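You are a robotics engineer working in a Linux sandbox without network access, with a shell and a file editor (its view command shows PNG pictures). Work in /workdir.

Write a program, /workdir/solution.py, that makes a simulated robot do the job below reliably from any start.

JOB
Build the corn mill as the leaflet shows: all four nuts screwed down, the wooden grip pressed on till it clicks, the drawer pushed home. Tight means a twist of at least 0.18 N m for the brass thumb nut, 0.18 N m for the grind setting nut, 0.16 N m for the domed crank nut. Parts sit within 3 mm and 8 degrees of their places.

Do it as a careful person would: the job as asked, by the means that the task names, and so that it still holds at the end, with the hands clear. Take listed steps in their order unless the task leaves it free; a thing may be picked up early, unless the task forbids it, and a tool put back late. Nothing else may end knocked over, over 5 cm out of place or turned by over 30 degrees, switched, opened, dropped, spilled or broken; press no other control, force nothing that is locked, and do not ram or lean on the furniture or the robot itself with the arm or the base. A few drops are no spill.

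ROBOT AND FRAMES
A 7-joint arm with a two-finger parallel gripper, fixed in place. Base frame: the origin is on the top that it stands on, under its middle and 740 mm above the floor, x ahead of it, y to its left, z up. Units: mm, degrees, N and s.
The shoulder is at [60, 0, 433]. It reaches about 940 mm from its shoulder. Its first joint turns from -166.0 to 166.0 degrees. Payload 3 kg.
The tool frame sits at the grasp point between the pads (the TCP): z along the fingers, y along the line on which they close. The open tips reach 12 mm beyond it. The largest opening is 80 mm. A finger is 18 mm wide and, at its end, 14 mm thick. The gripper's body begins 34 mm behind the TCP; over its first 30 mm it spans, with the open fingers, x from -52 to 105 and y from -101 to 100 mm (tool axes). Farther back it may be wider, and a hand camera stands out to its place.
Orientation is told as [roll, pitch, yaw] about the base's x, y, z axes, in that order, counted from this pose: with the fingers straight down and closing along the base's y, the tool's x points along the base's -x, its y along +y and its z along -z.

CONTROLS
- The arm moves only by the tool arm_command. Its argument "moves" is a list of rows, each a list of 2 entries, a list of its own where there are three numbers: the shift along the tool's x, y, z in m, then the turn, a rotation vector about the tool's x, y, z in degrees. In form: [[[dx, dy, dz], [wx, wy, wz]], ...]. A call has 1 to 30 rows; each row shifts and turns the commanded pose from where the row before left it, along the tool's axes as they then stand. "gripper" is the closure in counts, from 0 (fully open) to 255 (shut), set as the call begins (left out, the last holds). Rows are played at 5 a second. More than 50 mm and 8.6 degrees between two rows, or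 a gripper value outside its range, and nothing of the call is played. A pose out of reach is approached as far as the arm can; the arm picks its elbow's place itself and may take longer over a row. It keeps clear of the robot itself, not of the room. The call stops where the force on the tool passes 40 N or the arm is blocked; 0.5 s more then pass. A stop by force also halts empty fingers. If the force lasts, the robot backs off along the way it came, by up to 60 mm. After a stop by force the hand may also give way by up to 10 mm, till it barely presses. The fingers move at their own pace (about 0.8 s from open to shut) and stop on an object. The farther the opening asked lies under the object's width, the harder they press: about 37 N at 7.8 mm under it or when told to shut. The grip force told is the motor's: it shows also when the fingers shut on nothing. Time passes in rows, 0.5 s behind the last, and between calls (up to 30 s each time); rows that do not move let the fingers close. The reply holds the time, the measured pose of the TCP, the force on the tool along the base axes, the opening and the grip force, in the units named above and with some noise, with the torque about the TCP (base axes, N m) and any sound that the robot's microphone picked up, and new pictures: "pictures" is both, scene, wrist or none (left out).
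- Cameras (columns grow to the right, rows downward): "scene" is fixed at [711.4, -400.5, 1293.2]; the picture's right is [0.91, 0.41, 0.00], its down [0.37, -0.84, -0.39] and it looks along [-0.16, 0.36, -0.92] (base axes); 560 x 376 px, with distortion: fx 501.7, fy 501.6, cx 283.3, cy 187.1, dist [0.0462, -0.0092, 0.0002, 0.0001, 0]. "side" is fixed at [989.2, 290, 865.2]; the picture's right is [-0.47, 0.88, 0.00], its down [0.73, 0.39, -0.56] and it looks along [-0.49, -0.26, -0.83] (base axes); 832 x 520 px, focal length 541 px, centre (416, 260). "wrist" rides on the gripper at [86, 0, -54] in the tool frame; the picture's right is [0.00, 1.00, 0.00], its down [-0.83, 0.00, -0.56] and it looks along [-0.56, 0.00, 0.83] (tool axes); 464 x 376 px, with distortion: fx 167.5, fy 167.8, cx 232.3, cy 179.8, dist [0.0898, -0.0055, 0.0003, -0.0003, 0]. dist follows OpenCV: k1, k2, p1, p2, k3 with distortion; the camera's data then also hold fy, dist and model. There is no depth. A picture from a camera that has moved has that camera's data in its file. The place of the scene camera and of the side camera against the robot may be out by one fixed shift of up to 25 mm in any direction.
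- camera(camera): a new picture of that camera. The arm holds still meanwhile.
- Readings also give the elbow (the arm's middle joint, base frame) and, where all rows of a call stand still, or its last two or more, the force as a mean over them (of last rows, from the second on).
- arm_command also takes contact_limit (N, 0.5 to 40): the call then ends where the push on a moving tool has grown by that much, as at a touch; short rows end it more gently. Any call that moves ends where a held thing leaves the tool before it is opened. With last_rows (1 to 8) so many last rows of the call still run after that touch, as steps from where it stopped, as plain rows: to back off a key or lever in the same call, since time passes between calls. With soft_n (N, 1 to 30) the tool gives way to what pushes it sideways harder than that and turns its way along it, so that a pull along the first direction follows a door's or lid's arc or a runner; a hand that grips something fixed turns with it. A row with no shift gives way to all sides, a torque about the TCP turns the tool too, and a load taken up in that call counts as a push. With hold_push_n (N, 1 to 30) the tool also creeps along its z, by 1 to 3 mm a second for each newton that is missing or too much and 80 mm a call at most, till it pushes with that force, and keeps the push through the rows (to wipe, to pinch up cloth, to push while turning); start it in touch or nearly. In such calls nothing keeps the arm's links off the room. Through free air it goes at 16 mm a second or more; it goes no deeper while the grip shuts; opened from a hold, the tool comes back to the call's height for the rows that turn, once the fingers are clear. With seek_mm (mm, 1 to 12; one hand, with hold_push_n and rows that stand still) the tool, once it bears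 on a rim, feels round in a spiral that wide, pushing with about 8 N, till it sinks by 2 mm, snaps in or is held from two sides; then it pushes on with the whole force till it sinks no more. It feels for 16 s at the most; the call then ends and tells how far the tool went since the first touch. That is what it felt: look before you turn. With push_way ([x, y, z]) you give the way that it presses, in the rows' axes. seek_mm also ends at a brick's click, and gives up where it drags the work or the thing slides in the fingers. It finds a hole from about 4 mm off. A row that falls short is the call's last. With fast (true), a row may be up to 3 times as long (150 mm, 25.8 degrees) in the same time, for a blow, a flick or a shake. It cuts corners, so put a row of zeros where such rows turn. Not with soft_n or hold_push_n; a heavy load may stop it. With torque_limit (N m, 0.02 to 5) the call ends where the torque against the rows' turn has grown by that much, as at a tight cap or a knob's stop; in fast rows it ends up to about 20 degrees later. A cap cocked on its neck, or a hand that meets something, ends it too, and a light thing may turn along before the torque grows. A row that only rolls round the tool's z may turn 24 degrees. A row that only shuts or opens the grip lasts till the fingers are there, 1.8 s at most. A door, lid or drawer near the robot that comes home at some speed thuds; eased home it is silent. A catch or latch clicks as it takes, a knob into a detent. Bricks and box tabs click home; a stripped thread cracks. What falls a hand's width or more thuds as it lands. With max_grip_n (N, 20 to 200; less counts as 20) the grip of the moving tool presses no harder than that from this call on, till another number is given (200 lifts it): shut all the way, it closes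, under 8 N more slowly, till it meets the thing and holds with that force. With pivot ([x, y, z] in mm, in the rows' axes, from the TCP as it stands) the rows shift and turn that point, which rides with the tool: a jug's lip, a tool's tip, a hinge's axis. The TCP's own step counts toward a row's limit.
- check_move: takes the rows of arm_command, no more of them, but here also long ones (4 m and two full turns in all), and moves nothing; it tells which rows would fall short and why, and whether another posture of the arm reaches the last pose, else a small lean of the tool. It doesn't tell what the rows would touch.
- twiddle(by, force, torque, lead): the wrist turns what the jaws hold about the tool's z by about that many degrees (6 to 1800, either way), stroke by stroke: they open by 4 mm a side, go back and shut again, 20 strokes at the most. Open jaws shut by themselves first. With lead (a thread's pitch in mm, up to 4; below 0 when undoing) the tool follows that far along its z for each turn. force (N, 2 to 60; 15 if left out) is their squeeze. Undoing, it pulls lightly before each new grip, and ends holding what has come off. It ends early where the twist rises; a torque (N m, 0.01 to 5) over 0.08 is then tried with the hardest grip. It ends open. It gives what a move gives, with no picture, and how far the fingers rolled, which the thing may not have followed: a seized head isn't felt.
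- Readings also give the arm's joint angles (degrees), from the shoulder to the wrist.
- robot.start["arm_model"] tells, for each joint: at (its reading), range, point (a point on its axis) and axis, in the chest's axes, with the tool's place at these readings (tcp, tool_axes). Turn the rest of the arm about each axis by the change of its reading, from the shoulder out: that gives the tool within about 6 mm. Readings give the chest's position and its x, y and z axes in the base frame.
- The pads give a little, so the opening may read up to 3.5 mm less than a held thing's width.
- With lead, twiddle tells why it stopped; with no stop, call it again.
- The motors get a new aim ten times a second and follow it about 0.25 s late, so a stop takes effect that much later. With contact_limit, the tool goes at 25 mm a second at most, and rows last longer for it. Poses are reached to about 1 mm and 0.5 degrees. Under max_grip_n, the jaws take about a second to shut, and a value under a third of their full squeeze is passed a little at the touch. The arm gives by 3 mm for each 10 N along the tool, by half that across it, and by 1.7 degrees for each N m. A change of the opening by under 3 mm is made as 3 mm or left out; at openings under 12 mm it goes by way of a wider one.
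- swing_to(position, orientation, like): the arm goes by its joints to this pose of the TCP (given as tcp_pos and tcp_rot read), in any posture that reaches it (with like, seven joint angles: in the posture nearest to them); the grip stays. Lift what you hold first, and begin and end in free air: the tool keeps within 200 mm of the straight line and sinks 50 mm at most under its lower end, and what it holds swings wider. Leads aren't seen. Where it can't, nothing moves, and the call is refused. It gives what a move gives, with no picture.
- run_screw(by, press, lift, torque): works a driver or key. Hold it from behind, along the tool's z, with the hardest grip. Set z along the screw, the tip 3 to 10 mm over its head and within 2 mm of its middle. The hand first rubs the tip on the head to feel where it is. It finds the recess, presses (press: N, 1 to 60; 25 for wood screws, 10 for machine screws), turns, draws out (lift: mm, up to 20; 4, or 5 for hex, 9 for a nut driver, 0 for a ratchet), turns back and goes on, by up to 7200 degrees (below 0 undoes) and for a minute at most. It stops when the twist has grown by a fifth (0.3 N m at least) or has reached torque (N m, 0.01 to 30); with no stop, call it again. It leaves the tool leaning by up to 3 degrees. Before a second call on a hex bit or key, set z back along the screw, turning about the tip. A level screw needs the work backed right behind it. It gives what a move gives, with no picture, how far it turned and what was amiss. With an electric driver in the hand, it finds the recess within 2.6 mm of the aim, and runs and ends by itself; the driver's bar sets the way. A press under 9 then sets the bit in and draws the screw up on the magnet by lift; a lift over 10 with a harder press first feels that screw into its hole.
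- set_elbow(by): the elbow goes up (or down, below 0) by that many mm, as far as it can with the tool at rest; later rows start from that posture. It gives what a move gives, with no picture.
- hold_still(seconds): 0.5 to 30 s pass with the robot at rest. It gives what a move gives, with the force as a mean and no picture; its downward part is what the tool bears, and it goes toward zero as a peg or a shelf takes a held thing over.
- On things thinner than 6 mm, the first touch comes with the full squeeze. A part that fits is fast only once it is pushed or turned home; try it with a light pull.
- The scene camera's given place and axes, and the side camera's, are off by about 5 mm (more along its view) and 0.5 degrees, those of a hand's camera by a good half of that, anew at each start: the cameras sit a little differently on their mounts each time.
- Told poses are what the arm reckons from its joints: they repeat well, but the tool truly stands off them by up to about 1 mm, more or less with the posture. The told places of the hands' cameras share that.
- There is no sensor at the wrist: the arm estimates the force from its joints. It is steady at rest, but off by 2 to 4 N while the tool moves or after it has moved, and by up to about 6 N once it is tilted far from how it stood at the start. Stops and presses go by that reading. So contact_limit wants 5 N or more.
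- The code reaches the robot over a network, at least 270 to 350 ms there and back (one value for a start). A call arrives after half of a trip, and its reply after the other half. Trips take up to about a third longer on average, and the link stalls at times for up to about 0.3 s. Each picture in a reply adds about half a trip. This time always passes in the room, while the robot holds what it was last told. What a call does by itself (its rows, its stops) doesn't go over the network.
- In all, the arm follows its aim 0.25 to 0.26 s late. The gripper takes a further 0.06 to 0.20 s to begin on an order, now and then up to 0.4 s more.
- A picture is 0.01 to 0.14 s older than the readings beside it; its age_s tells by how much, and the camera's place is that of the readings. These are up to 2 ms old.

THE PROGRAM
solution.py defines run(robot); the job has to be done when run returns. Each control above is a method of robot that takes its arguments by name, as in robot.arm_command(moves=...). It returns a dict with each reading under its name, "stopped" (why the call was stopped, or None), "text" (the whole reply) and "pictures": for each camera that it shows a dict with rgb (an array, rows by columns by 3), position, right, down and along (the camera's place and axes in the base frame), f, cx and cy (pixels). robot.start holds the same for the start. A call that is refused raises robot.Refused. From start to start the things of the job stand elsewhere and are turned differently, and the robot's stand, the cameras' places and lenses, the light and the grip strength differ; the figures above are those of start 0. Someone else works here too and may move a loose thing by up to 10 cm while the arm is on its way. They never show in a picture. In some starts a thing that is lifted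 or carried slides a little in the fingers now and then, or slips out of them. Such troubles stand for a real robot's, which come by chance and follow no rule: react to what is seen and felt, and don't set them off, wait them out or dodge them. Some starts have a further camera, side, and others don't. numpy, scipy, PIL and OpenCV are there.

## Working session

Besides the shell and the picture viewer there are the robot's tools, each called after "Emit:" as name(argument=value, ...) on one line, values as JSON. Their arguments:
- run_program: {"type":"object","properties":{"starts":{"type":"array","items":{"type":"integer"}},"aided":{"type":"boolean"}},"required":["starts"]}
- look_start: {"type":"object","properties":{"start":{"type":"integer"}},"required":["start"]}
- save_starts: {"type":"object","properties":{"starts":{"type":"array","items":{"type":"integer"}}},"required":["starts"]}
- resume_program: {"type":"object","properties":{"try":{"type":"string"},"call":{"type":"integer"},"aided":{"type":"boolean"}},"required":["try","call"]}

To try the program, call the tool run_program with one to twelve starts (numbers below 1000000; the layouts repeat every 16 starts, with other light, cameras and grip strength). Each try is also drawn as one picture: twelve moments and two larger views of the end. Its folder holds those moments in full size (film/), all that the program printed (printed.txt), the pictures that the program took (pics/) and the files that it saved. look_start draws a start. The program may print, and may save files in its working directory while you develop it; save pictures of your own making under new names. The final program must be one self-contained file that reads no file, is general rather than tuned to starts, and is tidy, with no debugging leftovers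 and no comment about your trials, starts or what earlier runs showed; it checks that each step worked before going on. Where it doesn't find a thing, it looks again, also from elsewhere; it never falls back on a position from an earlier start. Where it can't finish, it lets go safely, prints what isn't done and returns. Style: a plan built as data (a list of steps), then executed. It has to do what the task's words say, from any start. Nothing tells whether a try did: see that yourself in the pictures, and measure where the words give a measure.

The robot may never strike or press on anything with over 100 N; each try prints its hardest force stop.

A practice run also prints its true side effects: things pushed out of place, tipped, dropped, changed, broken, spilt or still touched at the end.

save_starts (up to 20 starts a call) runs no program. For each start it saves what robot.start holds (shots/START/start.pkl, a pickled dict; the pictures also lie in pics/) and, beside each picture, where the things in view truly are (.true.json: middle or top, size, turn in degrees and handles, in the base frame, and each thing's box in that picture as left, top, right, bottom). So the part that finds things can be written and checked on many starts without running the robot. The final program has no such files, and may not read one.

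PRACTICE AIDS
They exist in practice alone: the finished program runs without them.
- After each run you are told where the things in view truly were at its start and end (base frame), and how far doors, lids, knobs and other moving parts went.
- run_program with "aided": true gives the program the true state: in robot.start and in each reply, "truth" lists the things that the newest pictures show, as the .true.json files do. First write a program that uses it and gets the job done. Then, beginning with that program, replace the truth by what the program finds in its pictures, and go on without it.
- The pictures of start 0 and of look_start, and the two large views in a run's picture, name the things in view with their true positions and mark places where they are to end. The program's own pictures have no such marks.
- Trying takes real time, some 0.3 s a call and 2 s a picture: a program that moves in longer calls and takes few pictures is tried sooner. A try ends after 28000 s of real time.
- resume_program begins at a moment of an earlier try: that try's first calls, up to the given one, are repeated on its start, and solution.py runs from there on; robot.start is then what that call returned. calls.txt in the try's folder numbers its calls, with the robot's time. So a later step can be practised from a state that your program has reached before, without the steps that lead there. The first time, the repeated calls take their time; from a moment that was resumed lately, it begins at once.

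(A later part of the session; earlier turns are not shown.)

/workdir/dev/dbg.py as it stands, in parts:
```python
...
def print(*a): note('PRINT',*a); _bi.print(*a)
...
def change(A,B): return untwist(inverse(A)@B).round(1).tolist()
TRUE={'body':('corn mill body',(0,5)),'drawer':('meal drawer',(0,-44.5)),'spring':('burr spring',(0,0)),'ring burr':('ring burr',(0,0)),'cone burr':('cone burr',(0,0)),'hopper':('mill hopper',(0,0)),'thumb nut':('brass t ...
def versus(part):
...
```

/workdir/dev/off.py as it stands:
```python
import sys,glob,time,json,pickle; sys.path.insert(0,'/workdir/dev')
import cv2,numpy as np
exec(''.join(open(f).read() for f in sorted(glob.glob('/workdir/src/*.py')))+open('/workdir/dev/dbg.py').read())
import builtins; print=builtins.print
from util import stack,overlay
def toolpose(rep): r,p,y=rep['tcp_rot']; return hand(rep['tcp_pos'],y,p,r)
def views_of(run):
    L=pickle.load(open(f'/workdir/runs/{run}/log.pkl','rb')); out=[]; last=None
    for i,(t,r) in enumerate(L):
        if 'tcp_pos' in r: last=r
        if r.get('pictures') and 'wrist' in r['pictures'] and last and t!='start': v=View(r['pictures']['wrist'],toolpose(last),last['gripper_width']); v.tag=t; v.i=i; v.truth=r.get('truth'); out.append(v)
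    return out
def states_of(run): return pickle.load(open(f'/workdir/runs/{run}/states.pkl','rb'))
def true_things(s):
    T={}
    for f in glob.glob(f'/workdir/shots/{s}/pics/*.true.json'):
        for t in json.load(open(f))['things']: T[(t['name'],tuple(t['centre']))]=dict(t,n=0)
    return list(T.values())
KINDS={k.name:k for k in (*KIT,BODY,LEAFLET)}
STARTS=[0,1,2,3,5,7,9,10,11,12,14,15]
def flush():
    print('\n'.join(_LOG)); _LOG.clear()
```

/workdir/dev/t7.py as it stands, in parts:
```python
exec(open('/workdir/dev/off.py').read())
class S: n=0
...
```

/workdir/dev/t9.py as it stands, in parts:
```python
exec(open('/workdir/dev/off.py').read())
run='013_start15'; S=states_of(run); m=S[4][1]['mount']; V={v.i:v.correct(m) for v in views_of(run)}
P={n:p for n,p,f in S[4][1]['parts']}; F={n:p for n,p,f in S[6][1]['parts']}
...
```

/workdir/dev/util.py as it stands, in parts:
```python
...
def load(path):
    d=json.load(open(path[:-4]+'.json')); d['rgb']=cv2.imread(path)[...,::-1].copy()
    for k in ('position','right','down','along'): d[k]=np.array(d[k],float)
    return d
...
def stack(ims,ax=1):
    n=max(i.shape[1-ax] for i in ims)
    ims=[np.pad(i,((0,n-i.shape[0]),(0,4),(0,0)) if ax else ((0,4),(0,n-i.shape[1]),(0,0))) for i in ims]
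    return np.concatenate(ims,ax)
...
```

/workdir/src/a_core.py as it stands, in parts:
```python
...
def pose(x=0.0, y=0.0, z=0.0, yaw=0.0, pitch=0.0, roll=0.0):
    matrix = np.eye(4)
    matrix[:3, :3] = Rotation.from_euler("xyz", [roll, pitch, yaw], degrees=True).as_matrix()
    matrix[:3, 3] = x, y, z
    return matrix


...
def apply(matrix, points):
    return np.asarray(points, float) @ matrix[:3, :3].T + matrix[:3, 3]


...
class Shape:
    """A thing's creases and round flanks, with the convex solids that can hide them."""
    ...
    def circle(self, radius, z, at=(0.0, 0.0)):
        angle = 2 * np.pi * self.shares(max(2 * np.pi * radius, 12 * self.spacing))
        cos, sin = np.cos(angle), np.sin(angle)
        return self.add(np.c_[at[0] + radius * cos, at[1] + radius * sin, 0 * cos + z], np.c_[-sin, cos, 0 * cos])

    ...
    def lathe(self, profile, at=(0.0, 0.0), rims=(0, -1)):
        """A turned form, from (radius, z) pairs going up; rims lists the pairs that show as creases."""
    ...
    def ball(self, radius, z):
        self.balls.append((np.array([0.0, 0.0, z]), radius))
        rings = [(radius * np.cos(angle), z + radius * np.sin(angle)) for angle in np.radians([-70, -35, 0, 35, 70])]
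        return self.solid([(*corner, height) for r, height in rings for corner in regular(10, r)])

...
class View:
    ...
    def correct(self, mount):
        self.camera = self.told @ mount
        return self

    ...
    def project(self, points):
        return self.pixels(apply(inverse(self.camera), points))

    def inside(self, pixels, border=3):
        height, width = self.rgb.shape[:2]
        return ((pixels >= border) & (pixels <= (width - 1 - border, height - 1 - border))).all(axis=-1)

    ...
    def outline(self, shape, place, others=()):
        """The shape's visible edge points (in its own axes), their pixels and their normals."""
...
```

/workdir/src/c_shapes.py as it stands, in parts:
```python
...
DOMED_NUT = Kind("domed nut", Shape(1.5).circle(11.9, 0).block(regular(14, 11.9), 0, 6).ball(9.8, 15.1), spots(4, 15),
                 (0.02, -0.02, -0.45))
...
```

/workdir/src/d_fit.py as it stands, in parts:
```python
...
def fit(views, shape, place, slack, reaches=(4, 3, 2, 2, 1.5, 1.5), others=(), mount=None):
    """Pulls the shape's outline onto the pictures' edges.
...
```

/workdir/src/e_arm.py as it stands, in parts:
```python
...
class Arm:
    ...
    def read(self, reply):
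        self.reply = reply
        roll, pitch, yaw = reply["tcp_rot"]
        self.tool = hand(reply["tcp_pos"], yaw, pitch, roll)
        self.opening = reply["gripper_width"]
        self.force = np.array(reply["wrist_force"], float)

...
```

View /workdir/dev/t.png

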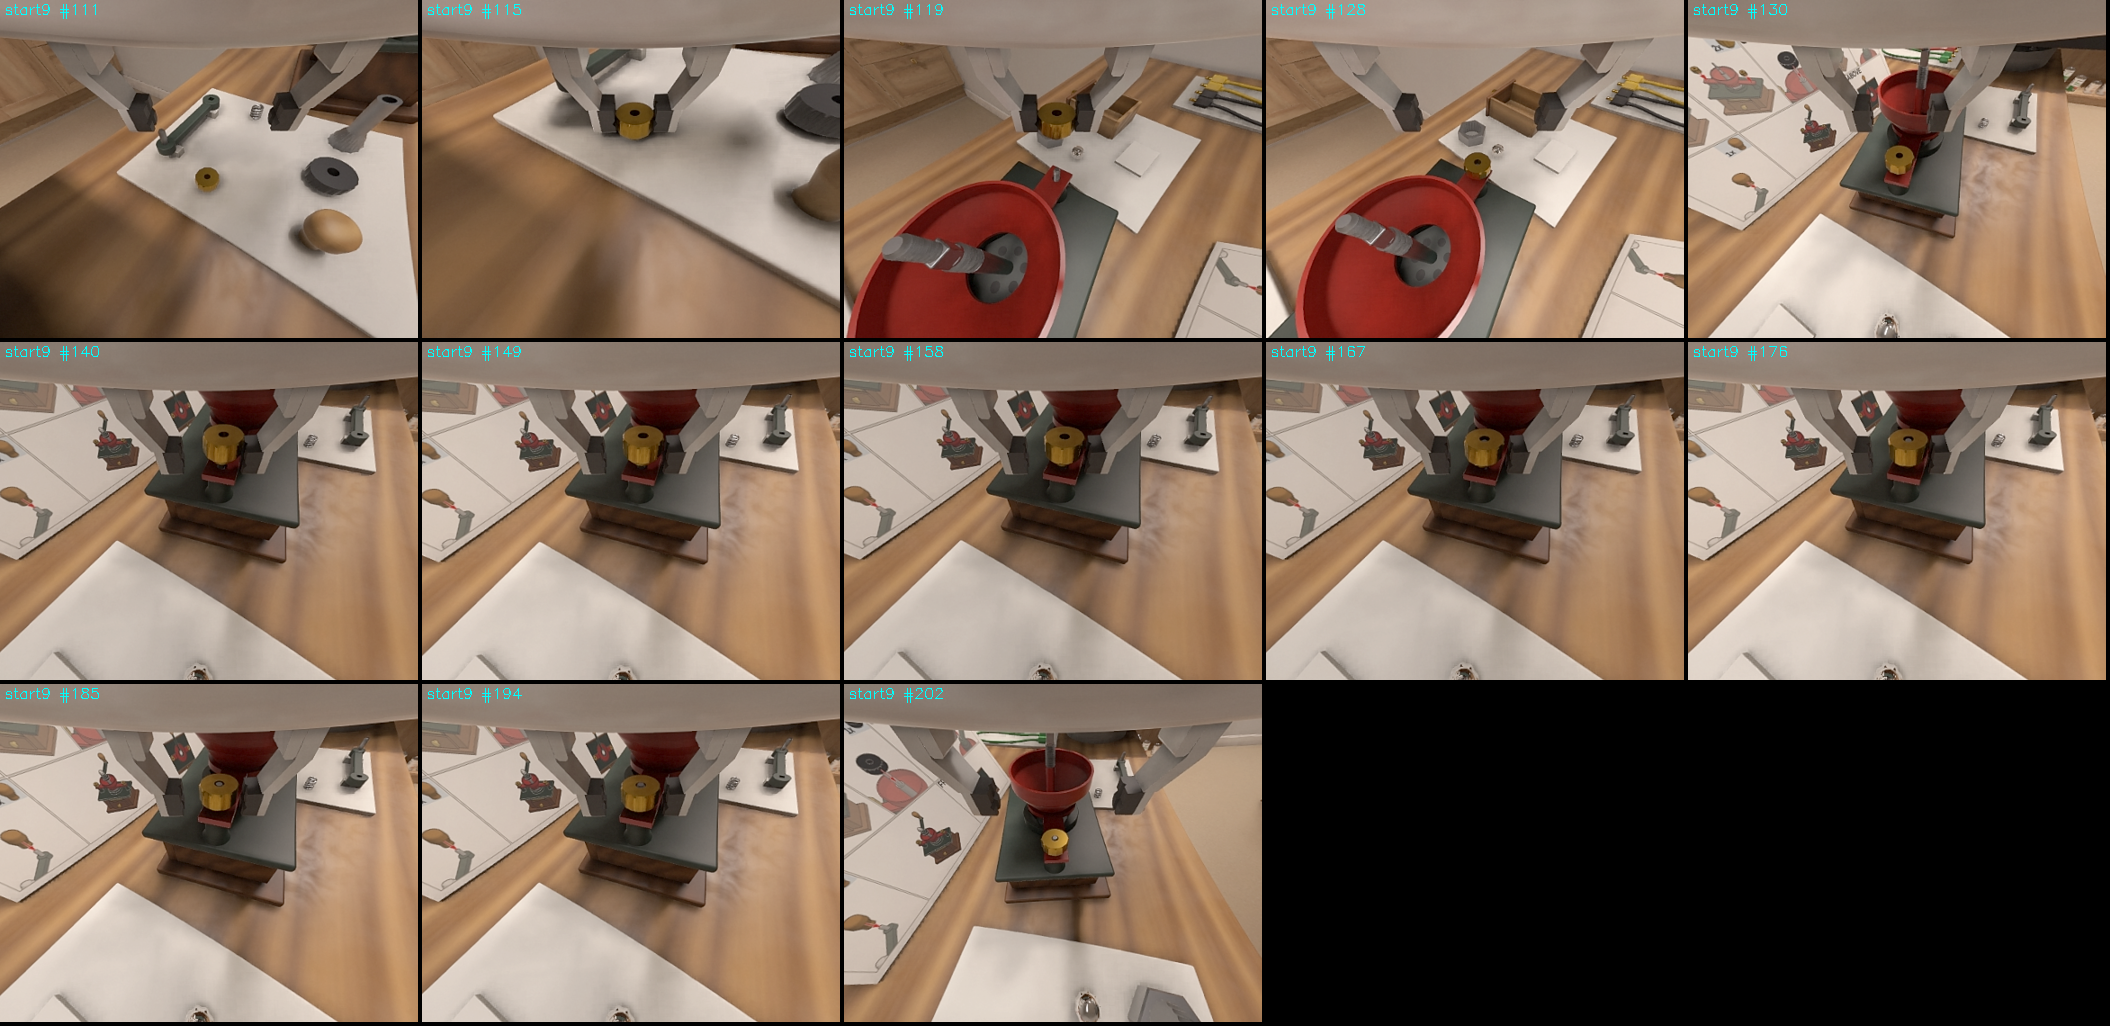

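```bash
cd /workdir && python3 - <<'EOF'
import pickle
L=pickle.load(open('runs/016_start9/log.pkl','rb'))
for i in (134,136): print(L[i][1]['text']); print()
print({k:v for k,v in L[136][1].items() if k not in('text','pictures','truth')})
EOF
grep -h twi0 runs/016_start{4,5,7}/log.txt | cut -c1-150 | awk 'NR%3==0'; grep -h "twi0" runs/016_start9/log.txt | tail -3;  grep -h -A3 "twi0" runs/016_start9/log.txt | grep -B3 -A1 rose
```

```text
time_s: 486.6
tcp_pos: [666.7, -104.3, 124.8]
tcp_rot: [0.0, 0.1, 134.7]
wrist_force: [12.1, 2.4, -3.7]
mean force: [10.33, 2.06, -3.52]
moment: [0.13, 0.13, 0.13]
gripper_width: 38.8
grasp_force: 0.1
joint angles: [-26.6, 41.3, 16.4, 109.9, -20.9, 31.6, -130.8]
elbow: [310.1, -99.0, 618.0]
chest position: [0.0, -0.1, 433.1]
chest axes: [[1.0, 0.0, -0.0001], [0.0, 1.0, 0.0], [0.0001, 0.0, 1.0]]
fingers rolled: 70.0
strokes: 2

time_s: 533.5
tcp_pos: [663.4, -111.9, 129.0]
tcp_rot: [0.2, -0.2, 132.5]
wrist_force: [1.9, -2.4, -2.1]
mean force: [1.57, -2.23, -1.59]
moment: [0.3, 0.02, 0.06]
gripper_width: 79.8
grasp_force: 0.0
joint angles: [-28.4, 40.8, 17.6, 110.3, -21.8, 32.4, -128.7]
elbow: [305.8, -105.0, 621.0]
chest position: [0.0, -0.1, 433.1]
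chest axes: [[1.0, 0.0, 0.0], [0.0, 1.0, 0.0], [0.0, 0.0, 1.0]]
fingers rolled: 70.0
strokes: 3

{'stopped': None, 'time_s': 533.5, 'tcp_pos': [663.4, -111.9, 129.0], 'tcp_rot': [0.2, -0.2, 132.5], 'wrist_force': [1.9, -2.4, -2.1], 'mean force': [1.57, -2.23, -1.59], 'moment': [0.3, 0.02, 0.06], 'gripper_width': 79.8, 'grasp_force': 0.0, 'joint angles': [-28.4, 40.8, 17.6, 110.3, -21.8, 32.4, -128.7], 'elbow': [305.8, -105.0, 621.0], 'chest position': [0.0, -0.1, 433.1], 'chest axes': [[1.0, 0.0, 0.0], [0.0, 1.0, 0.0], [0.0, 0.0, 1.0]], 'fingers rolled': 70.0, 'strokes': 3}
#81 twi0 by=180 lead=1.0 torque=0.24 t226 p[576.1,-126.9,164.6] r[0.3,0.3,0.1] F[-0.7,0.3,0.1] M-0.17 w63.9 g0.1 j7 -50 ez636
#88 twi0 by=180 lead=1.0 torque=0.24 t287 p[575.8,-127.3,165.4] r[0.0,0.0,-48.8] F[-1.1,0.6,0.4] M-0.06 w61.9 g0.0 j7 7 ez663
#95 twi0 by=180 lead=1.0 torque=0.24 t350 p[575.4,-127.2,164.3] r[0.0,0.0,0.1] F[-0.4,-1.5,0.3] M-0.1 w63.6 g0.1 j7 -52 ez632
#101 twi0 by=180 lead=1.0 torque=0.24 t412 p[575.5,-127.2,164.7] r[-0.1,-0.1,-48.5] F[0.1,0.3,-0.1] M-0.14 w61.5 g0.1 j7 7 ez664
#98 twi0 by=180 lead=1.0 torque=0.24 t264 p[573.5,-130.9,164.5] r[0.4,-0.2,-0.7] F[-1.5,1.0,-0.7] M0.05 w63.8 g0.1 j7 -52 ez634
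#105 twi0 by=180 lead=1.0 torque=0.24 t325 p[573.7,-130.5,164.0] r[0.8,0.0,-0.3] F[-1.5,-0.2,-1.4] M-0.04 w63.5 g0.0 j7 -52 ez634
#111 twi0 by=180 lead=1.0 torque=0.24 t384 p[573.4,-130.0,164.8] r[0.1,0.0,-49.3] F[-1.7,-0.7,-0.7] M0.05 w61.8 g0.0 j7 4 ez657
#118 twi0 by=180 lead=1.0 torque=0.24 t462 p[572.9,-130.7,164.3] r[0.0,0.2,-0.5] F[-1.4,0.4,-0.6] M0.07 w63.5 g0.1 j7 -52 ez630
#62 twi0 by=180 lead=1.0 torque=0.22 t176 p[588.9,-150.6,193.2] r[0.0,0.2,-50.8] F[-0.5,-0.7,0.0] M0.04 w37.8 g0.0 j7 26 ez690
#68 twi0 by=180 lead=1.0 torque=0.22 t235 p[588.4,-150.1,193.2] r[0.0,-0.1,-51.0] F[0.4,-0.3,-1.5] M0.04 w37.4 g0.1 j7 11 ez672
#75 twi0 by=180 lead=1.0 torque=0.22 t313 p[588.0,-150.9,190.5] r[0.5,-0.1,-0.2] F[-0.8,0.2,-0.8] M-0.08 w36.3 g0.1 j7 -51 ez640
#82 twi0 by=180 lead=1.0 torque=0.22 t373 p[587.6,-150.4,191.4] r[0.3,-0.3,-1.1] F[-0.9,0.3,0.2] M0.05 w35.9 g0.1 j7 -53 ez622
#89 twi0 by=180 lead=1.0 torque=0.22 t428 p[589.4,-151.1,192.3] r[0.0,0.3,-23.8] F[-0.8,-0.2,-0.8] M-0.04 w35.9 g0.0 j7 -34 ez571
#195 twi0 by=70 lead=1.0 torque=0.24 t807 p[663.6,-112.6,124.6] r[0.1,0.2,135.1] F[-1.2,-0.6,-2.5] M0.01 w39.4 g0.1 j7 -127 ez614
#197 twi0 by=70 lead=1.0 torque=0.24 t818 p[663.1,-112.7,124.5] r[0.0,-0.1,134.4] F[-0.7,-2.0,-1.2] M0.17 w38.9 g0.0 j7 -127 ez613
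#199 twi0 by=70 lead=1.0 torque=0.24 t833 p[664.4,-108.5,123.9] r[0.0,0.3,-175.4] F[2.3,-0.8,-0.5] M0.01 w39.9 g0.1 j7 -170 ez602
#105 twi0 by=105 lead=1.0 torque=0.24 t399 p[495.7,-135.1,122.8] r[0.6,-1.1,-61.6] F[-11.5,-5.6,2.6] M-0.18 w36.9 g0.0 j7 30 ez685
     > fingers rolled: 97.0
     > strokes: 4
     > stopped: the twist at the wrist rose to the torque asked for
--
--
#199 twi0 by=70 lead=1.0 torque=0.24 t833 p[664.4,-108.5,123.9] r[0.0,0.3,-175.4] F[2.3,-0.8,-0.5] M0.01 w39.9 g0.1 j7 -170 ez602
     > fingers rolled: 11.0
     > strokes: 2
     > stopped: the twist at the wrist rose to the torque asked for
```

```bash
cd /workdir && python3 - <<'EOF'
import pickle
L=pickle.load(open('runs/016_start7/log.pkl','rb'))
for i,(t,r) in enumerate(L):
    if r.get('truth') and i>30:
        print(i,[(x['name'][:8],x['centre'],x['foot_top_z'],x['yaw'],x['tilt']) for x in r['truth'] if x['name'] in('mill crank','domed crank nut','wooden crank grip') and x['centre'][2]>100])
EOF
```

```text
31 [('mill cra', [591.0, -202.0, 182.0], [168.0, 196.0], -88.0, 0)]
32 [('mill cra', [587.0, -203.0, 179.0], [161.0, 197.0], -91.0, 4)]
33 [('mill cra', [587.0, -203.0, 179.0], [161.0, 197.0], -91.0, 4)]
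34 [('mill cra', [590.0, -203.0, 176.0], [154.0, 198.0], -88.0, 8)]
35 [('mill cra', [590.0, -203.0, 175.0], [152.0, 199.0], -88.0, 8)]
36 [('mill cra', [590.0, -203.0, 175.0], [152.0, 199.0], -88.0, 8)]
37 [('mill cra', [590.0, -203.0, 175.0], [152.0, 199.0], -88.0, 8)]
38 [('mill cra', [590.0, -203.0, 175.0], [152.0, 199.0], -88.0, 8)]
39 [('mill cra', [590.0, -203.0, 175.0], [152.0, 199.0], -88.0, 8)]
40 [('mill cra', [590.0, -203.0, 175.0], [152.0, 199.0], -88.0, 8)]
41 [('mill cra', [590.0, -203.0, 175.0], [152.0, 199.0], -88.0, 8)]
42 [('mill cra', [590.0, -203.0, 175.0], [152.0, 199.0], -88.0, 8)]
43 [('mill cra', [590.0, -203.0, 175.0], [152.0, 199.0], -88.0, 8)]
44 [('mill cra', [590.0, -203.0, 175.0], [152.0, 199.0], -88.0, 8)]
45 [('mill cra', [590.0, -203.0, 175.0], [152.0, 199.0], -88.0, 8)]
46 [('mill cra', [590.0, -203.0, 175.0], [152.0, 199.0], -88.0, 8)]
47 [('mill cra', [590.0, -203.0, 175.0], [152.0, 199.0], -88.0, 8)]
48 [('mill cra', [590.0, -203.0, 175.0], [152.0, 199.0], -88.0, 8), ('domed cr', [588.0, -153.0, 210.0], [199.0, 221.0], 117.0, 0)]
49 [('mill cra', [590.0, -203.0, 175.0], [152.0, 199.0], -88.0, 8), ('domed cr', [587.0, -153.0, 210.0], [199.0, 221.0], 117.0, 0)]
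50 [('mill cra', [590.0, -203.0, 175.0], [152.0, 199.0], -88.0, 8), ('domed cr', [587.0, -153.0, 210.0], [199.0, 221.0], 117.0, 0)]
51 [('mill cra', [590.0, -203.0, 175.0], [152.0, 199.0], -88.0, 8), ('domed cr', [587.0, -153.0, 204.0], [192.0, 215.0], 117.0, 1)]
52 [('mill cra', [590.0, -203.0, 175.0], [152.0, 199.0], -88.0, 8), ('domed cr', [589.0, -151.0, 195.0], [184.0, 207.0], 114.0, 0)]
53 [('mill cra', [590.0, -203.0, 175.0], [152.0, 199.0], -88.0, 8), ('domed cr', [589.0, -151.0, 195.0], [184.0, 207.0], 114.0, 0)]
54 [('mill cra', [590.0, -203.0, 175.0], [152.0, 199.0], -88.0, 8), ('domed cr', [589.0, -151.0, 195.0], [184.0, 207.0], 107.0, 0)]
55 [('mill cra', [590.0, -203.0, 175.0], [152.0, 199.0], -88.0, 8), ('domed cr', [589.0, -151.0, 195.0], [184.0, 207.0], 107.0, 0)]
56 [('mill cra', [590.0, -203.0, 175.0], [152.0, 199.0], -88.0, 8), ('domed cr', [589.0, -151.0, 195.0], [184.0, 207.0], 107.0, 0)]
57 [('mill cra', [590.0, -203.0, 175.0], [152.0, 199.0], -88.0, 8), ('domed cr', [589.0, -151.0, 195.0], [184.0, 207.0], 107.0, 0)]
58 [('mill cra', [590.0, -203.0, 175.0], [152.0, 199.0], -88.0, 8), ('domed cr', [589.0, -151.0, 195.0], [184.0, 207.0], 107.0, 0)]
59 [('mill cra', [590.0, -203.0, 175.0], [152.0, 199.0], -88.0, 8), ('domed cr', [589.0, -151.0, 195.0], [184.0, 207.0], 107.0, 0)]
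60 [('mill cra', [590.0, -203.0, 175.0], [152.0, 199.0], -88.0, 8), ('domed cr', [589.0, -151.0, 195.0], [184.0, 207.0], 107.0, 0)]
61 [('mill cra', [590.0, -203.0, 175.0], [152.0, 199.0], -88.0, 8), ('domed cr', [589.0, -151.0, 195.0], [184.0, 207.0], 107.0, 0)]
62 [('mill cra', [590.0, -203.0, 175.0], [152.0, 199.0], -88.0, 8), ('domed cr', [589.0, -151.0, 195.0], [184.0, 206.0], -73.0, 0)]
63 [('mill cra', [590.0, -203.0, 175.0], [152.0, 199.0], -88.0, 8), ('domed cr', [589.0, -151.0, 195.0], [184.0, 206.0], -73.0, 0)]
64 [('mill cra', [590.0, -203.0, 175.0], [152.0, 199.0], -88.0, 8), ('domed cr', [589.0, -151.0, 194.0], [183.0, 206.0], 108.0, 0)]
65 [('mill cra', [590.0, -203.0, 175.0], [152.0, 199.0], -88.0, 8), ('domed cr', [589.0, -151.0, 194.0], [183.0, 206.0], 108.0, 0)]
66 [('mill cra', [591.0, -203.0, 176.0], [151.0, 200.0], -89.0, 11), ('domed cr', [589.0, -151.0, 194.0], [183.0, 205.0], -76.0, 0)]
67 [('mill cra', [591.0, -203.0, 176.0], [151.0, 200.0], -89.0, 11), ('domed cr', [589.0, -151.0, 194.0], [183.0, 205.0], -76.0, 0)]
68 [('mill cra', [591.0, -203.0, 176.0], [151.0, 200.0], -89.0, 11), ('domed cr', [589.0, -151.0, 193.0], [182.0, 205.0], 105.0, 0)]
69 [('mill cra', [591.0, -203.0, 176.0], [151.0, 200.0], -89.0, 11), ('domed cr', [589.0, -151.0, 193.0], [182.0, 205.0], 105.0, 0)]
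70 [('mill cra', [591.0, -203.0, 176.0], [151.0, 200.0], -89.0, 11), ('domed cr', [589.0, -151.0, 193.0], [182.0, 205.0], 105.0, 0)]
71 [('mill cra', [591.0, -203.0, 176.0], [151.0, 200.0], -89.0, 11), ('domed cr', [589.0, -151.0, 193.0], [182.0, 204.0], -77.0, 0)]
72 [('mill cra', [591.0, -203.0, 176.0], [151.0, 200.0], -89.0, 11), ('domed cr', [589.0, -151.0, 193.0], [182.0, 204.0], -77.0, 0)]
73 [('mill cra', [591.0, -203.0, 176.0], [151.0, 200.0], -89.0, 11), ('domed cr', [589.0, -151.0, 192.0], [181.0, 204.0], 105.0, 0)]
74 [('mill cra', [591.0, -203.0, 176.0], [151.0, 200.0], -89.0, 11), ('domed cr', [589.0, -151.0, 192.0], [181.0, 204.0], 105.0, 0)]
75 [('mill cra', [591.0, -203.0, 175.0], [152.0, 199.0], -88.0, 8), ('domed cr', [589.0, -151.0, 192.0], [181.0, 203.0], -76.0, 0)]
76 [('mill cra', [591.0, -203.0, 175.0], [152.0, 199.0], -88.0, 8), ('domed cr', [589.0, -151.0, 192.0], [181.0, 203.0], -76.0, 0)]
77 [('mill cra', [591.0, -203.0, 175.0], [151.0, 199.0], -88.0, 9), ('domed cr', [589.0, -151.0, 191.0], [180.0, 203.0], 105.0, 0)]
78 [('mill cra', [591.0, -203.0, 175.0], [151.0, 199.0], -88.0, 9), ('domed cr', [589.0, -151.0, 191.0], [180.0, 203.0], 105.0, 0)]
79 [('mill cra', [591.0, -203.0, 175.0], [151.0, 199.0], -88.0, 9), ('domed cr', [589.0, -151.0, 191.0], [180.0, 203.0], 105.0, 0)]
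80 [('mill cra', [590.0, -203.0, 177.0], [155.0, 198.0], -89.0, 7), ('domed cr', [589.0, -151.0, 191.0], [180.0, 202.0], -74.0, 0)]
81 [('mill cra', [590.0, -203.0, 177.0], [155.0, 198.0], -89.0, 7), ('domed cr', [589.0, -151.0, 191.0], [180.0, 202.0], -74.0, 0)]
82 [('mill cra', [588.0, -203.0, 178.0], [159.0, 197.0], -91.0, 5), ('domed cr', [589.0, -151.0, 190.0], [179.0, 202.0], 104.0, 0)]
83 [('mill cra', [588.0, -203.0, 178.0], [159.0, 197.0], -91.0, 5), ('domed cr', [589.0, -151.0, 190.0], [179.0, 202.0], 104.0, 0)]
84 [('mill cra', [588.0, -203.0, 180.0], [163.0, 197.0], -91.0, 2), ('domed cr', [589.0, -151.0, 190.0], [179.0, 201.0], -75.0, 0)]
85 [('mill cra', [588.0, -203.0, 180.0], [163.0, 197.0], -91.0, 2), ('domed cr', [589.0, -151.0, 190.0], [179.0, 201.0], -75.0, 0)]
86 [('mill cra', [588.0, -202.0, 182.0], [168.0, 196.0], -91.0, 0), ('domed cr', [589.0, -151.0, 189.0], [178.0, 201.0], 106.0, 0)]
87 [('mill cra', [588.0, -202.0, 182.0], [168.0, 196.0], -91.0, 0), ('domed cr', [589.0, -151.0, 189.0], [178.0, 201.0], 106.0, 0)]
88 [('mill cra', [588.0, -202.0, 182.0], [168.0, 196.0], -91.0, 0), ('domed cr', [589.0, -151.0, 189.0], [178.0, 201.0], 106.0, 0)]
89 [('mill cra', [588.0, -202.0, 182.0], [168.0, 196.0], -91.0, 0), ('domed cr', [589.0, -151.0, 189.0], [178.0, 201.0], 81.0, 0)]
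90 [('mill cra', [588.0, -202.0, 182.0], [168.0, 196.0], -91.0, 0), ('domed cr', [589.0, -151.0, 189.0], [178.0, 201.0], 81.0, 0)]
91 [('mill cra', [588.0, -202.0, 182.0], [168.0, 196.0], -91.0, 0), ('domed cr', [589.0, -151.0, 189.0], [178.0, 201.0], 81.0, 0)]
92 [('mill cra', [588.0, -202.0, 182.0], [168.0, 196.0], -91.0, 0), ('domed cr', [589.0, -151.0, 189.0], [178.0, 201.0], 81.0, 0)]
93 [('mill cra', [588.0, -202.0, 182.0], [168.0, 196.0], -91.0, 0), ('domed cr', [589.0, -151.0, 189.0], [178.0, 201.0], 81.0, 0)]
94 [('mill cra', [588.0, -202.0, 182.0], [168.0, 196.0], -91.0, 0), ('domed cr', [589.0, -151.0, 189.0], [178.0, 201.0], 81.0, 0)]
95 [('mill cra', [588.0, -202.0, 182.0], [168.0, 196.0], -91.0, 0), ('domed cr', [589.0, -151.0, 189.0], [178.0, 201.0], 81.0, 0)]
96 [('mill cra', [588.0, -202.0, 182.0], [168.0, 196.0], -91.0, 0), ('domed cr', [589.0, -151.0, 189.0], [178.0, 201.0], 81.0, 0)]
97 [('mill cra', [588.0, -202.0, 182.0], [168.0, 196.0], -91.0, 0), ('domed cr', [589.0, -151.0, 189.0], [178.0, 201.0], 81.0, 0)]
98 [('mill cra', [588.0, -202.0, 182.0], [168.0, 196.0], -91.0, 0), ('domed cr', [589.0, -151.0, 189.0], [178.0, 201.0], 81.0, 0)]
99 [('mill cra', [588.0, -202.0, 182.0], [168.0, 196.0], -91.0, 0), ('domed cr', [589.0, -151.0, 189.0], [178.0, 201.0], 81.0, 0)]
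100 [('mill cra', [588.0, -202.0, 182.0], [168.0, 196.0], -91.0, 0), ('domed cr', [589.0, -151.0, 189.0], [178.0, 201.0], 81.0, 0)]
101 [('mill cra', [588.0, -202.0, 182.0], [168.0, 196.0], -91.0, 0), ('domed cr', [589.0, -151.0, 189.0], [178.0, 201.0], 81.0, 0)]
102 [('mill cra', [588.0, -202.0, 182.0], [168.0, 196.0], -91.0, 0), ('domed cr', [589.0, -151.0, 189.0], [178.0, 201.0], 81.0, 0), ('wooden c', [593.0, -255.0, 221.0], [202.0, 241.0], -150.0, 2)]
103 [('mill cra', [588.0, -202.0, 182.0], [168.0, 196.0], -91.0, 0), ('domed cr', [589.0, -151.0, 189.0], [178.0, 201.0], 81.0, 0), ('wooden c', [593.0, -255.0, 221.0], [202.0, 241.0], -150.0, 2)]
104 [('mill cra', [588.0, -202.0, 182.0], [168.0, 196.0], -91.0, 0), ('domed cr', [589.0, -151.0, 189.0], [178.0, 201.0], 81.0, 0), ('wooden c', [594.0, -254.0, 221.0], [202.0, 241.0], -150.0, 2)]
105 [('mill cra', [588.0, -202.0, 182.0], [168.0, 196.0], -91.0, 0), ('domed cr', [589.0, -151.0, 189.0], [178.0, 200.0], 81.0, 0), ('wooden c', [593.0, -254.0, 215.0], [196.0, 235.0], -150.0, 1)]
106 [('mill cra', [588.0, -202.0, 182.0], [168.0, 196.0], -91.0, 0), ('domed cr', [589.0, -151.0, 189.0], [178.0, 201.0], 82.0, 0), ('wooden c', [588.0, -255.0, 200.0], [180.0, 221.0], -149.0, 5)]
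107 [('mill cra', [588.0, -202.0, 182.0], [168.0, 196.0], -91.0, 0), ('domed cr', [589.0, -151.0, 189.0], [178.0, 201.0], 82.0, 0), ('wooden c', [588.0, -255.0, 200.0], [180.0, 221.0], -149.0, 5)]
108 [('mill cra', [588.0, -202.0, 182.0], [168.0, 196.0], -91.0, 0), ('domed cr', [589.0, -151.0, 189.0], [178.0, 201.0], 82.0, 0), ('wooden c', [588.0, -256.0, 199.0], [179.0, 218.0], -149.0, 1)]
109 [('mill cra', [588.0, -202.0, 182.0], [168.0, 196.0], -91.0, 0), ('domed cr', [589.0, -151.0, 189.0], [178.0, 201.0], 82.0, 0), ('wooden c', [587.0, -256.0, 199.0], [179.0, 218.0], -149.0, 0)]
110 [('mill cra', [588.0, -202.0, 182.0], [168.0, 196.0], -91.0, 0), ('domed cr', [589.0, -151.0, 189.0], [178.0, 201.0], 82.0, 0), ('wooden c', [587.0, -256.0, 199.0], [179.0, 218.0], -149.0, 0)]
111 [('mill cra', [588.0, -202.0, 182.0], [168.0, 196.0], -91.0, 0), ('domed cr', [589.0, -151.0, 189.0], [178.0, 201.0], 82.0, 0), ('wooden c', [587.0, -256.0, 199.0], [179.0, 218.0], -149.0, 0)]
112 [('mill cra', [588.0, -202.0, 182.0], [168.0, 196.0], -91.0, 0), ('domed cr', [589.0, -151.0, 189.0], [178.0, 201.0], 82.0, 0), ('wooden c', [587.0, -256.0, 199.0], [179.0, 218.0], -149.0, 0)]
113 [('mill cra', [588.0, -202.0, 182.0], [168.0, 196.0], -91.0, 0), ('domed cr', [589.0, -151.0, 189.0], [178.0, 201.0], 82.0, 0), ('wooden c', [587.0, -256.0, 199.0], [179.0, 218.0], -149.0, 0)]
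114 [('mill cra', [588.0, -202.0, 182.0], [168.0, 196.0], -91.0, 0), ('domed cr', [589.0, -151.0, 189.0], [178.0, 201.0], 82.0, 0), ('wooden c', [587.0, -256.0, 198.0], [179.0, 218.0], -149.0, 0)]
115 [('mill cra', [588.0, -202.0, 182.0], [168.0, 196.0], -91.0, 0), ('domed cr', [589.0, -151.0, 189.0], [178.0, 201.0], 82.0, 0), ('wooden c', [587.0, -256.0, 199.0], [179.0, 218.0], -149.0, 0)]
116 [('mill cra', [588.0, -202.0, 182.0], [168.0, 196.0], -91.0, 0), ('domed cr', [589.0, -151.0, 189.0], [178.0, 201.0], 82.0, 0), ('wooden c', [587.0, -256.0, 199.0], [179.0, 218.0], -149.0, 0)]
117 [('mill cra', [588.0, -202.0, 182.0], [168.0, 196.0], -91.0, 0), ('domed cr', [589.0, -151.0, 189.0], [178.0, 201.0], 82.0, 0), ('wooden c', [587.0, -256.0, 199.0], [179.0, 218.0], -149.0, 0)]
118 [('mill cra', [588.0, -202.0, 182.0], [168.0, 196.0], -91.0, 0), ('domed cr', [589.0, -151.0, 189.0], [178.0, 201.0], 82.0, 0), ('wooden c', [587.0, -256.0, 199.0], [179.0, 218.0], -149.0, 0)]
```

```bash
cd /workdir && cat > dev/t10.py <<'EOF'
exec(open('/workdir/dev/off.py').read())
import itertools
name=sys.argv[1]; TN=TRUE[name][0]
items=[]
for run in ['016_start7','016_start15','016_start9','016_start5','016_start4','013_start15','013_start0','013_start1','013_start2']:
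    st=states_of(run); m=st[sorted(st)[1]][1]['mount']
    for v in views_of(run):
        for t in v.truth or []:
            if t['name']==TN and not t['tilt']:
                P=pose(*t['centre'][:2],t['foot_top_z'][0]); v.correct(m); d=np.linalg.norm(v.camera[:3,3]-P[:3,3]); px=v.project(P[None,:3,3])
                if d<230 and v.inside(px,40).all(): items.append((run,v,P,d))
print(len(items))
pickle.dump([(r,v.i,P,d) for r,v,P,d in items],open('/tmp/items.pkl','wb'))
def ev(sh,show=False):
    S=[];E=[];ims=[]
    for run,v,P,d in items:
        p,s,_=fit([v],sh,P,(1.5,1.5,0,0,0,0),(2.5,2,1.5,1.5)); S.append(s); E.append(np.linalg.norm((p-P)[:2,3]))
        if show:
            c=v.project(apply(P,[[0,0,11]]))[0]; h=int(4200/d); x0,y0=int(c[0])-h,int(c[1])-h; sc=100/h
            im=cv2.resize(cv2.copyMakeBorder(v.rgb[...,::-1],99,99,99,99,0)[y0+99:y0+99+2*h,x0+99:x0+99+2*h],(200,200),interpolation=cv2.INTER_CUBIC).copy()
            for q in v.outline(sh,p)[2]: cv2.circle(im,tuple(np.round((q-(x0,y0)+.5)*sc-.5).astype(int)),1,(0,255,0),-1)
            im=im[::-1,::-1].copy(); cv2.putText(im,f'{s:.2f} {E[-1]:.1f}',(2,12),0,.45,(255,255,0),1); ims.append(im)
    if show: cv2.imwrite('/workdir/dev/t.png',stack([stack(ims[i:i+10]) for i in range(0,min(len(ims),40),10)],0))
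    return np.mean(S).round(3),np.mean(E).round(2)
if name=='domed nut':
    print('old',ev(DOMED_NUT.shape)); res=[]
    for r,h,b in itertools.product((11.2,11.8),(10,13),(10,10.6,11.2)):
        sh=Shape(1.5).lathe([(r,0),(r,h)],rims=(0,)).ball(b,22.5-b); res.append((ev(sh),r,h,b,sh)); print(res[-1][:4])
    ev(max(res,key=lambda x:x[0][0])[4],True)
EOF
python3 dev/t10.py "domed nut"
```

```text
31
old (np.float64(0.497), np.float64(0.74))
((np.float64(0.494), np.float64(0.78)), 11.2, 10, 10)
((np.float64(0.478), np.float64(0.68)), 11.2, 10, 10.6)
((np.float64(0.478), np.float64(0.73)), 11.2, 10, 11.2)
((np.float64(0.501), np.float64(0.81)), 11.2, 13, 10)
((np.float64(0.493), np.float64(0.67)), 11.2, 13, 10.6)
((np.float64(0.48), np.float64(0.73)), 11.2, 13, 11.2)
((np.float64(0.502), np.float64(0.84)), 11.8, 10, 10)
((np.float64(0.487), np.float64(0.75)), 11.8, 10, 10.6)
((np.float64(0.482), np.float64(0.71)), 11.8, 10, 11.2)
((np.float64(0.494), np.float64(0.86)), 11.8, 13, 10)
((np.float64(0.482), np.float64(0.72)), 11.8, 13, 10.6)
((np.float64(0.49), np.float64(0.71)), 11.8, 13, 11.2)
```

View /workdir/dev/t.png

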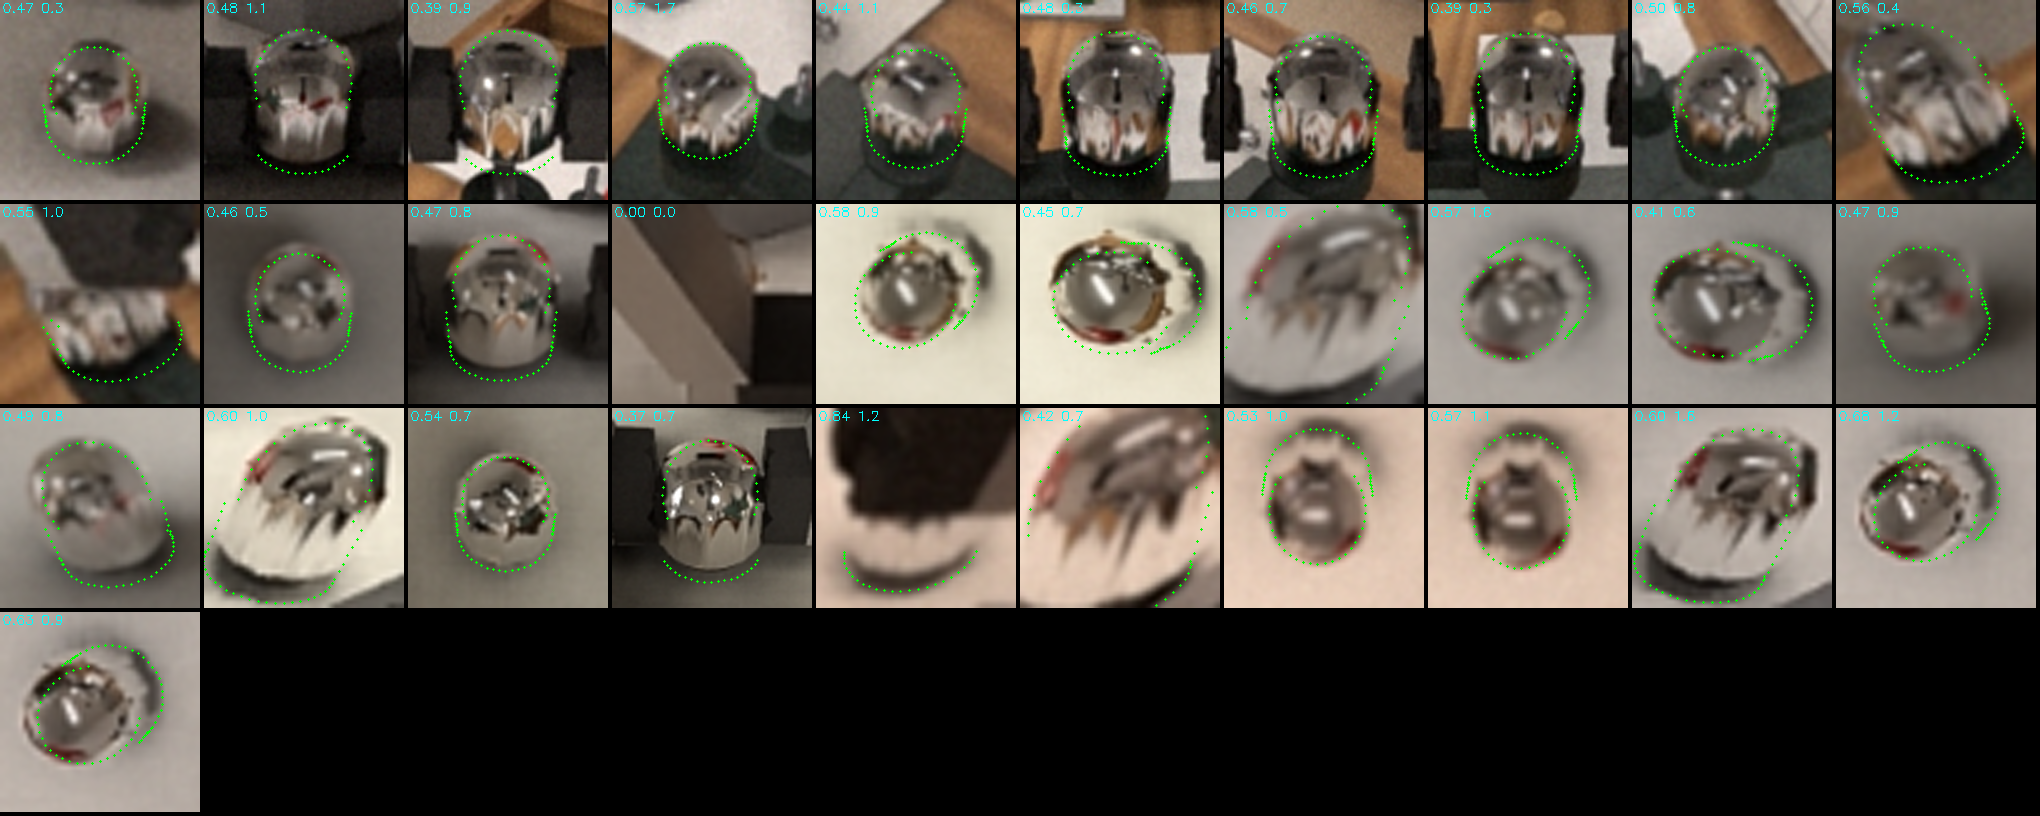

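```bash
cd /workdir && cat >> dev/t10.py <<'EOF'
EOF
python3 - <<'EOF'
s=open('/workdir/dev/t10.py').read()
s=s[:s.index("if name=='domed nut':")]
s+='''
def rob(sh):
    E=[];S=[]
    for run,v,P,d in items:
        if v.opening<20: continue
        for dx,dy in ((2,0),(-2,0),(0,2),(0,-2)):
            p,s,_=fit([v],sh,P@pose(dx,dy),(5,5,0,0,0,0),(6,4,3,2,1.5,1.5)); E.append(np.linalg.norm((p-P)[:2,3])); S.append(s)
    return np.mean(S).round(3),np.mean(E).round(2),np.percentile(E,90).round(2)
if name=='domed nut':
    print('old',rob(DOMED_NUT.shape)); res=[]
    for r,z0,b,zc in itertools.product((11.2,11.8),(1,2.5),(10.4,11,11.6),(12,13.3,14.5)):
        sh=Shape(1.5).lathe([(r,z0),(r,12)],rims=(0,)).ball(b,zc); res.append((rob(sh),r,z0,b,zc,sh))
    res.sort(key=lambda x:x[0][1]+x[0][2]/2)
    for r in res[:8]: print(*r[0],r[1:5])
    ev(res[0][5],True)
'''
open('/workdir/dev/t10.py','w').write(s)
EOF
python3 dev/t10.py "domed nut"
```

```text
31
old (np.float64(0.54), np.float64(2.24), np.float64(3.98))
0.566 1.52 2.79 (11.2, 2.5, 11.6, 12)
0.619 1.5 2.89 (11.2, 2.5, 10.4, 13.3)
0.558 1.55 2.97 (11.2, 2.5, 10.4, 14.5)
0.56 1.57 2.93 (11.2, 2.5, 11, 13.3)
0.609 1.57 2.94 (11.2, 2.5, 11, 12)
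0.652 1.74 2.99 (11.2, 2.5, 10.4, 12)
0.585 1.85 2.91 (11.8, 2.5, 11, 12)
0.515 1.82 2.98 (11.2, 2.5, 11.6, 13.3)
```

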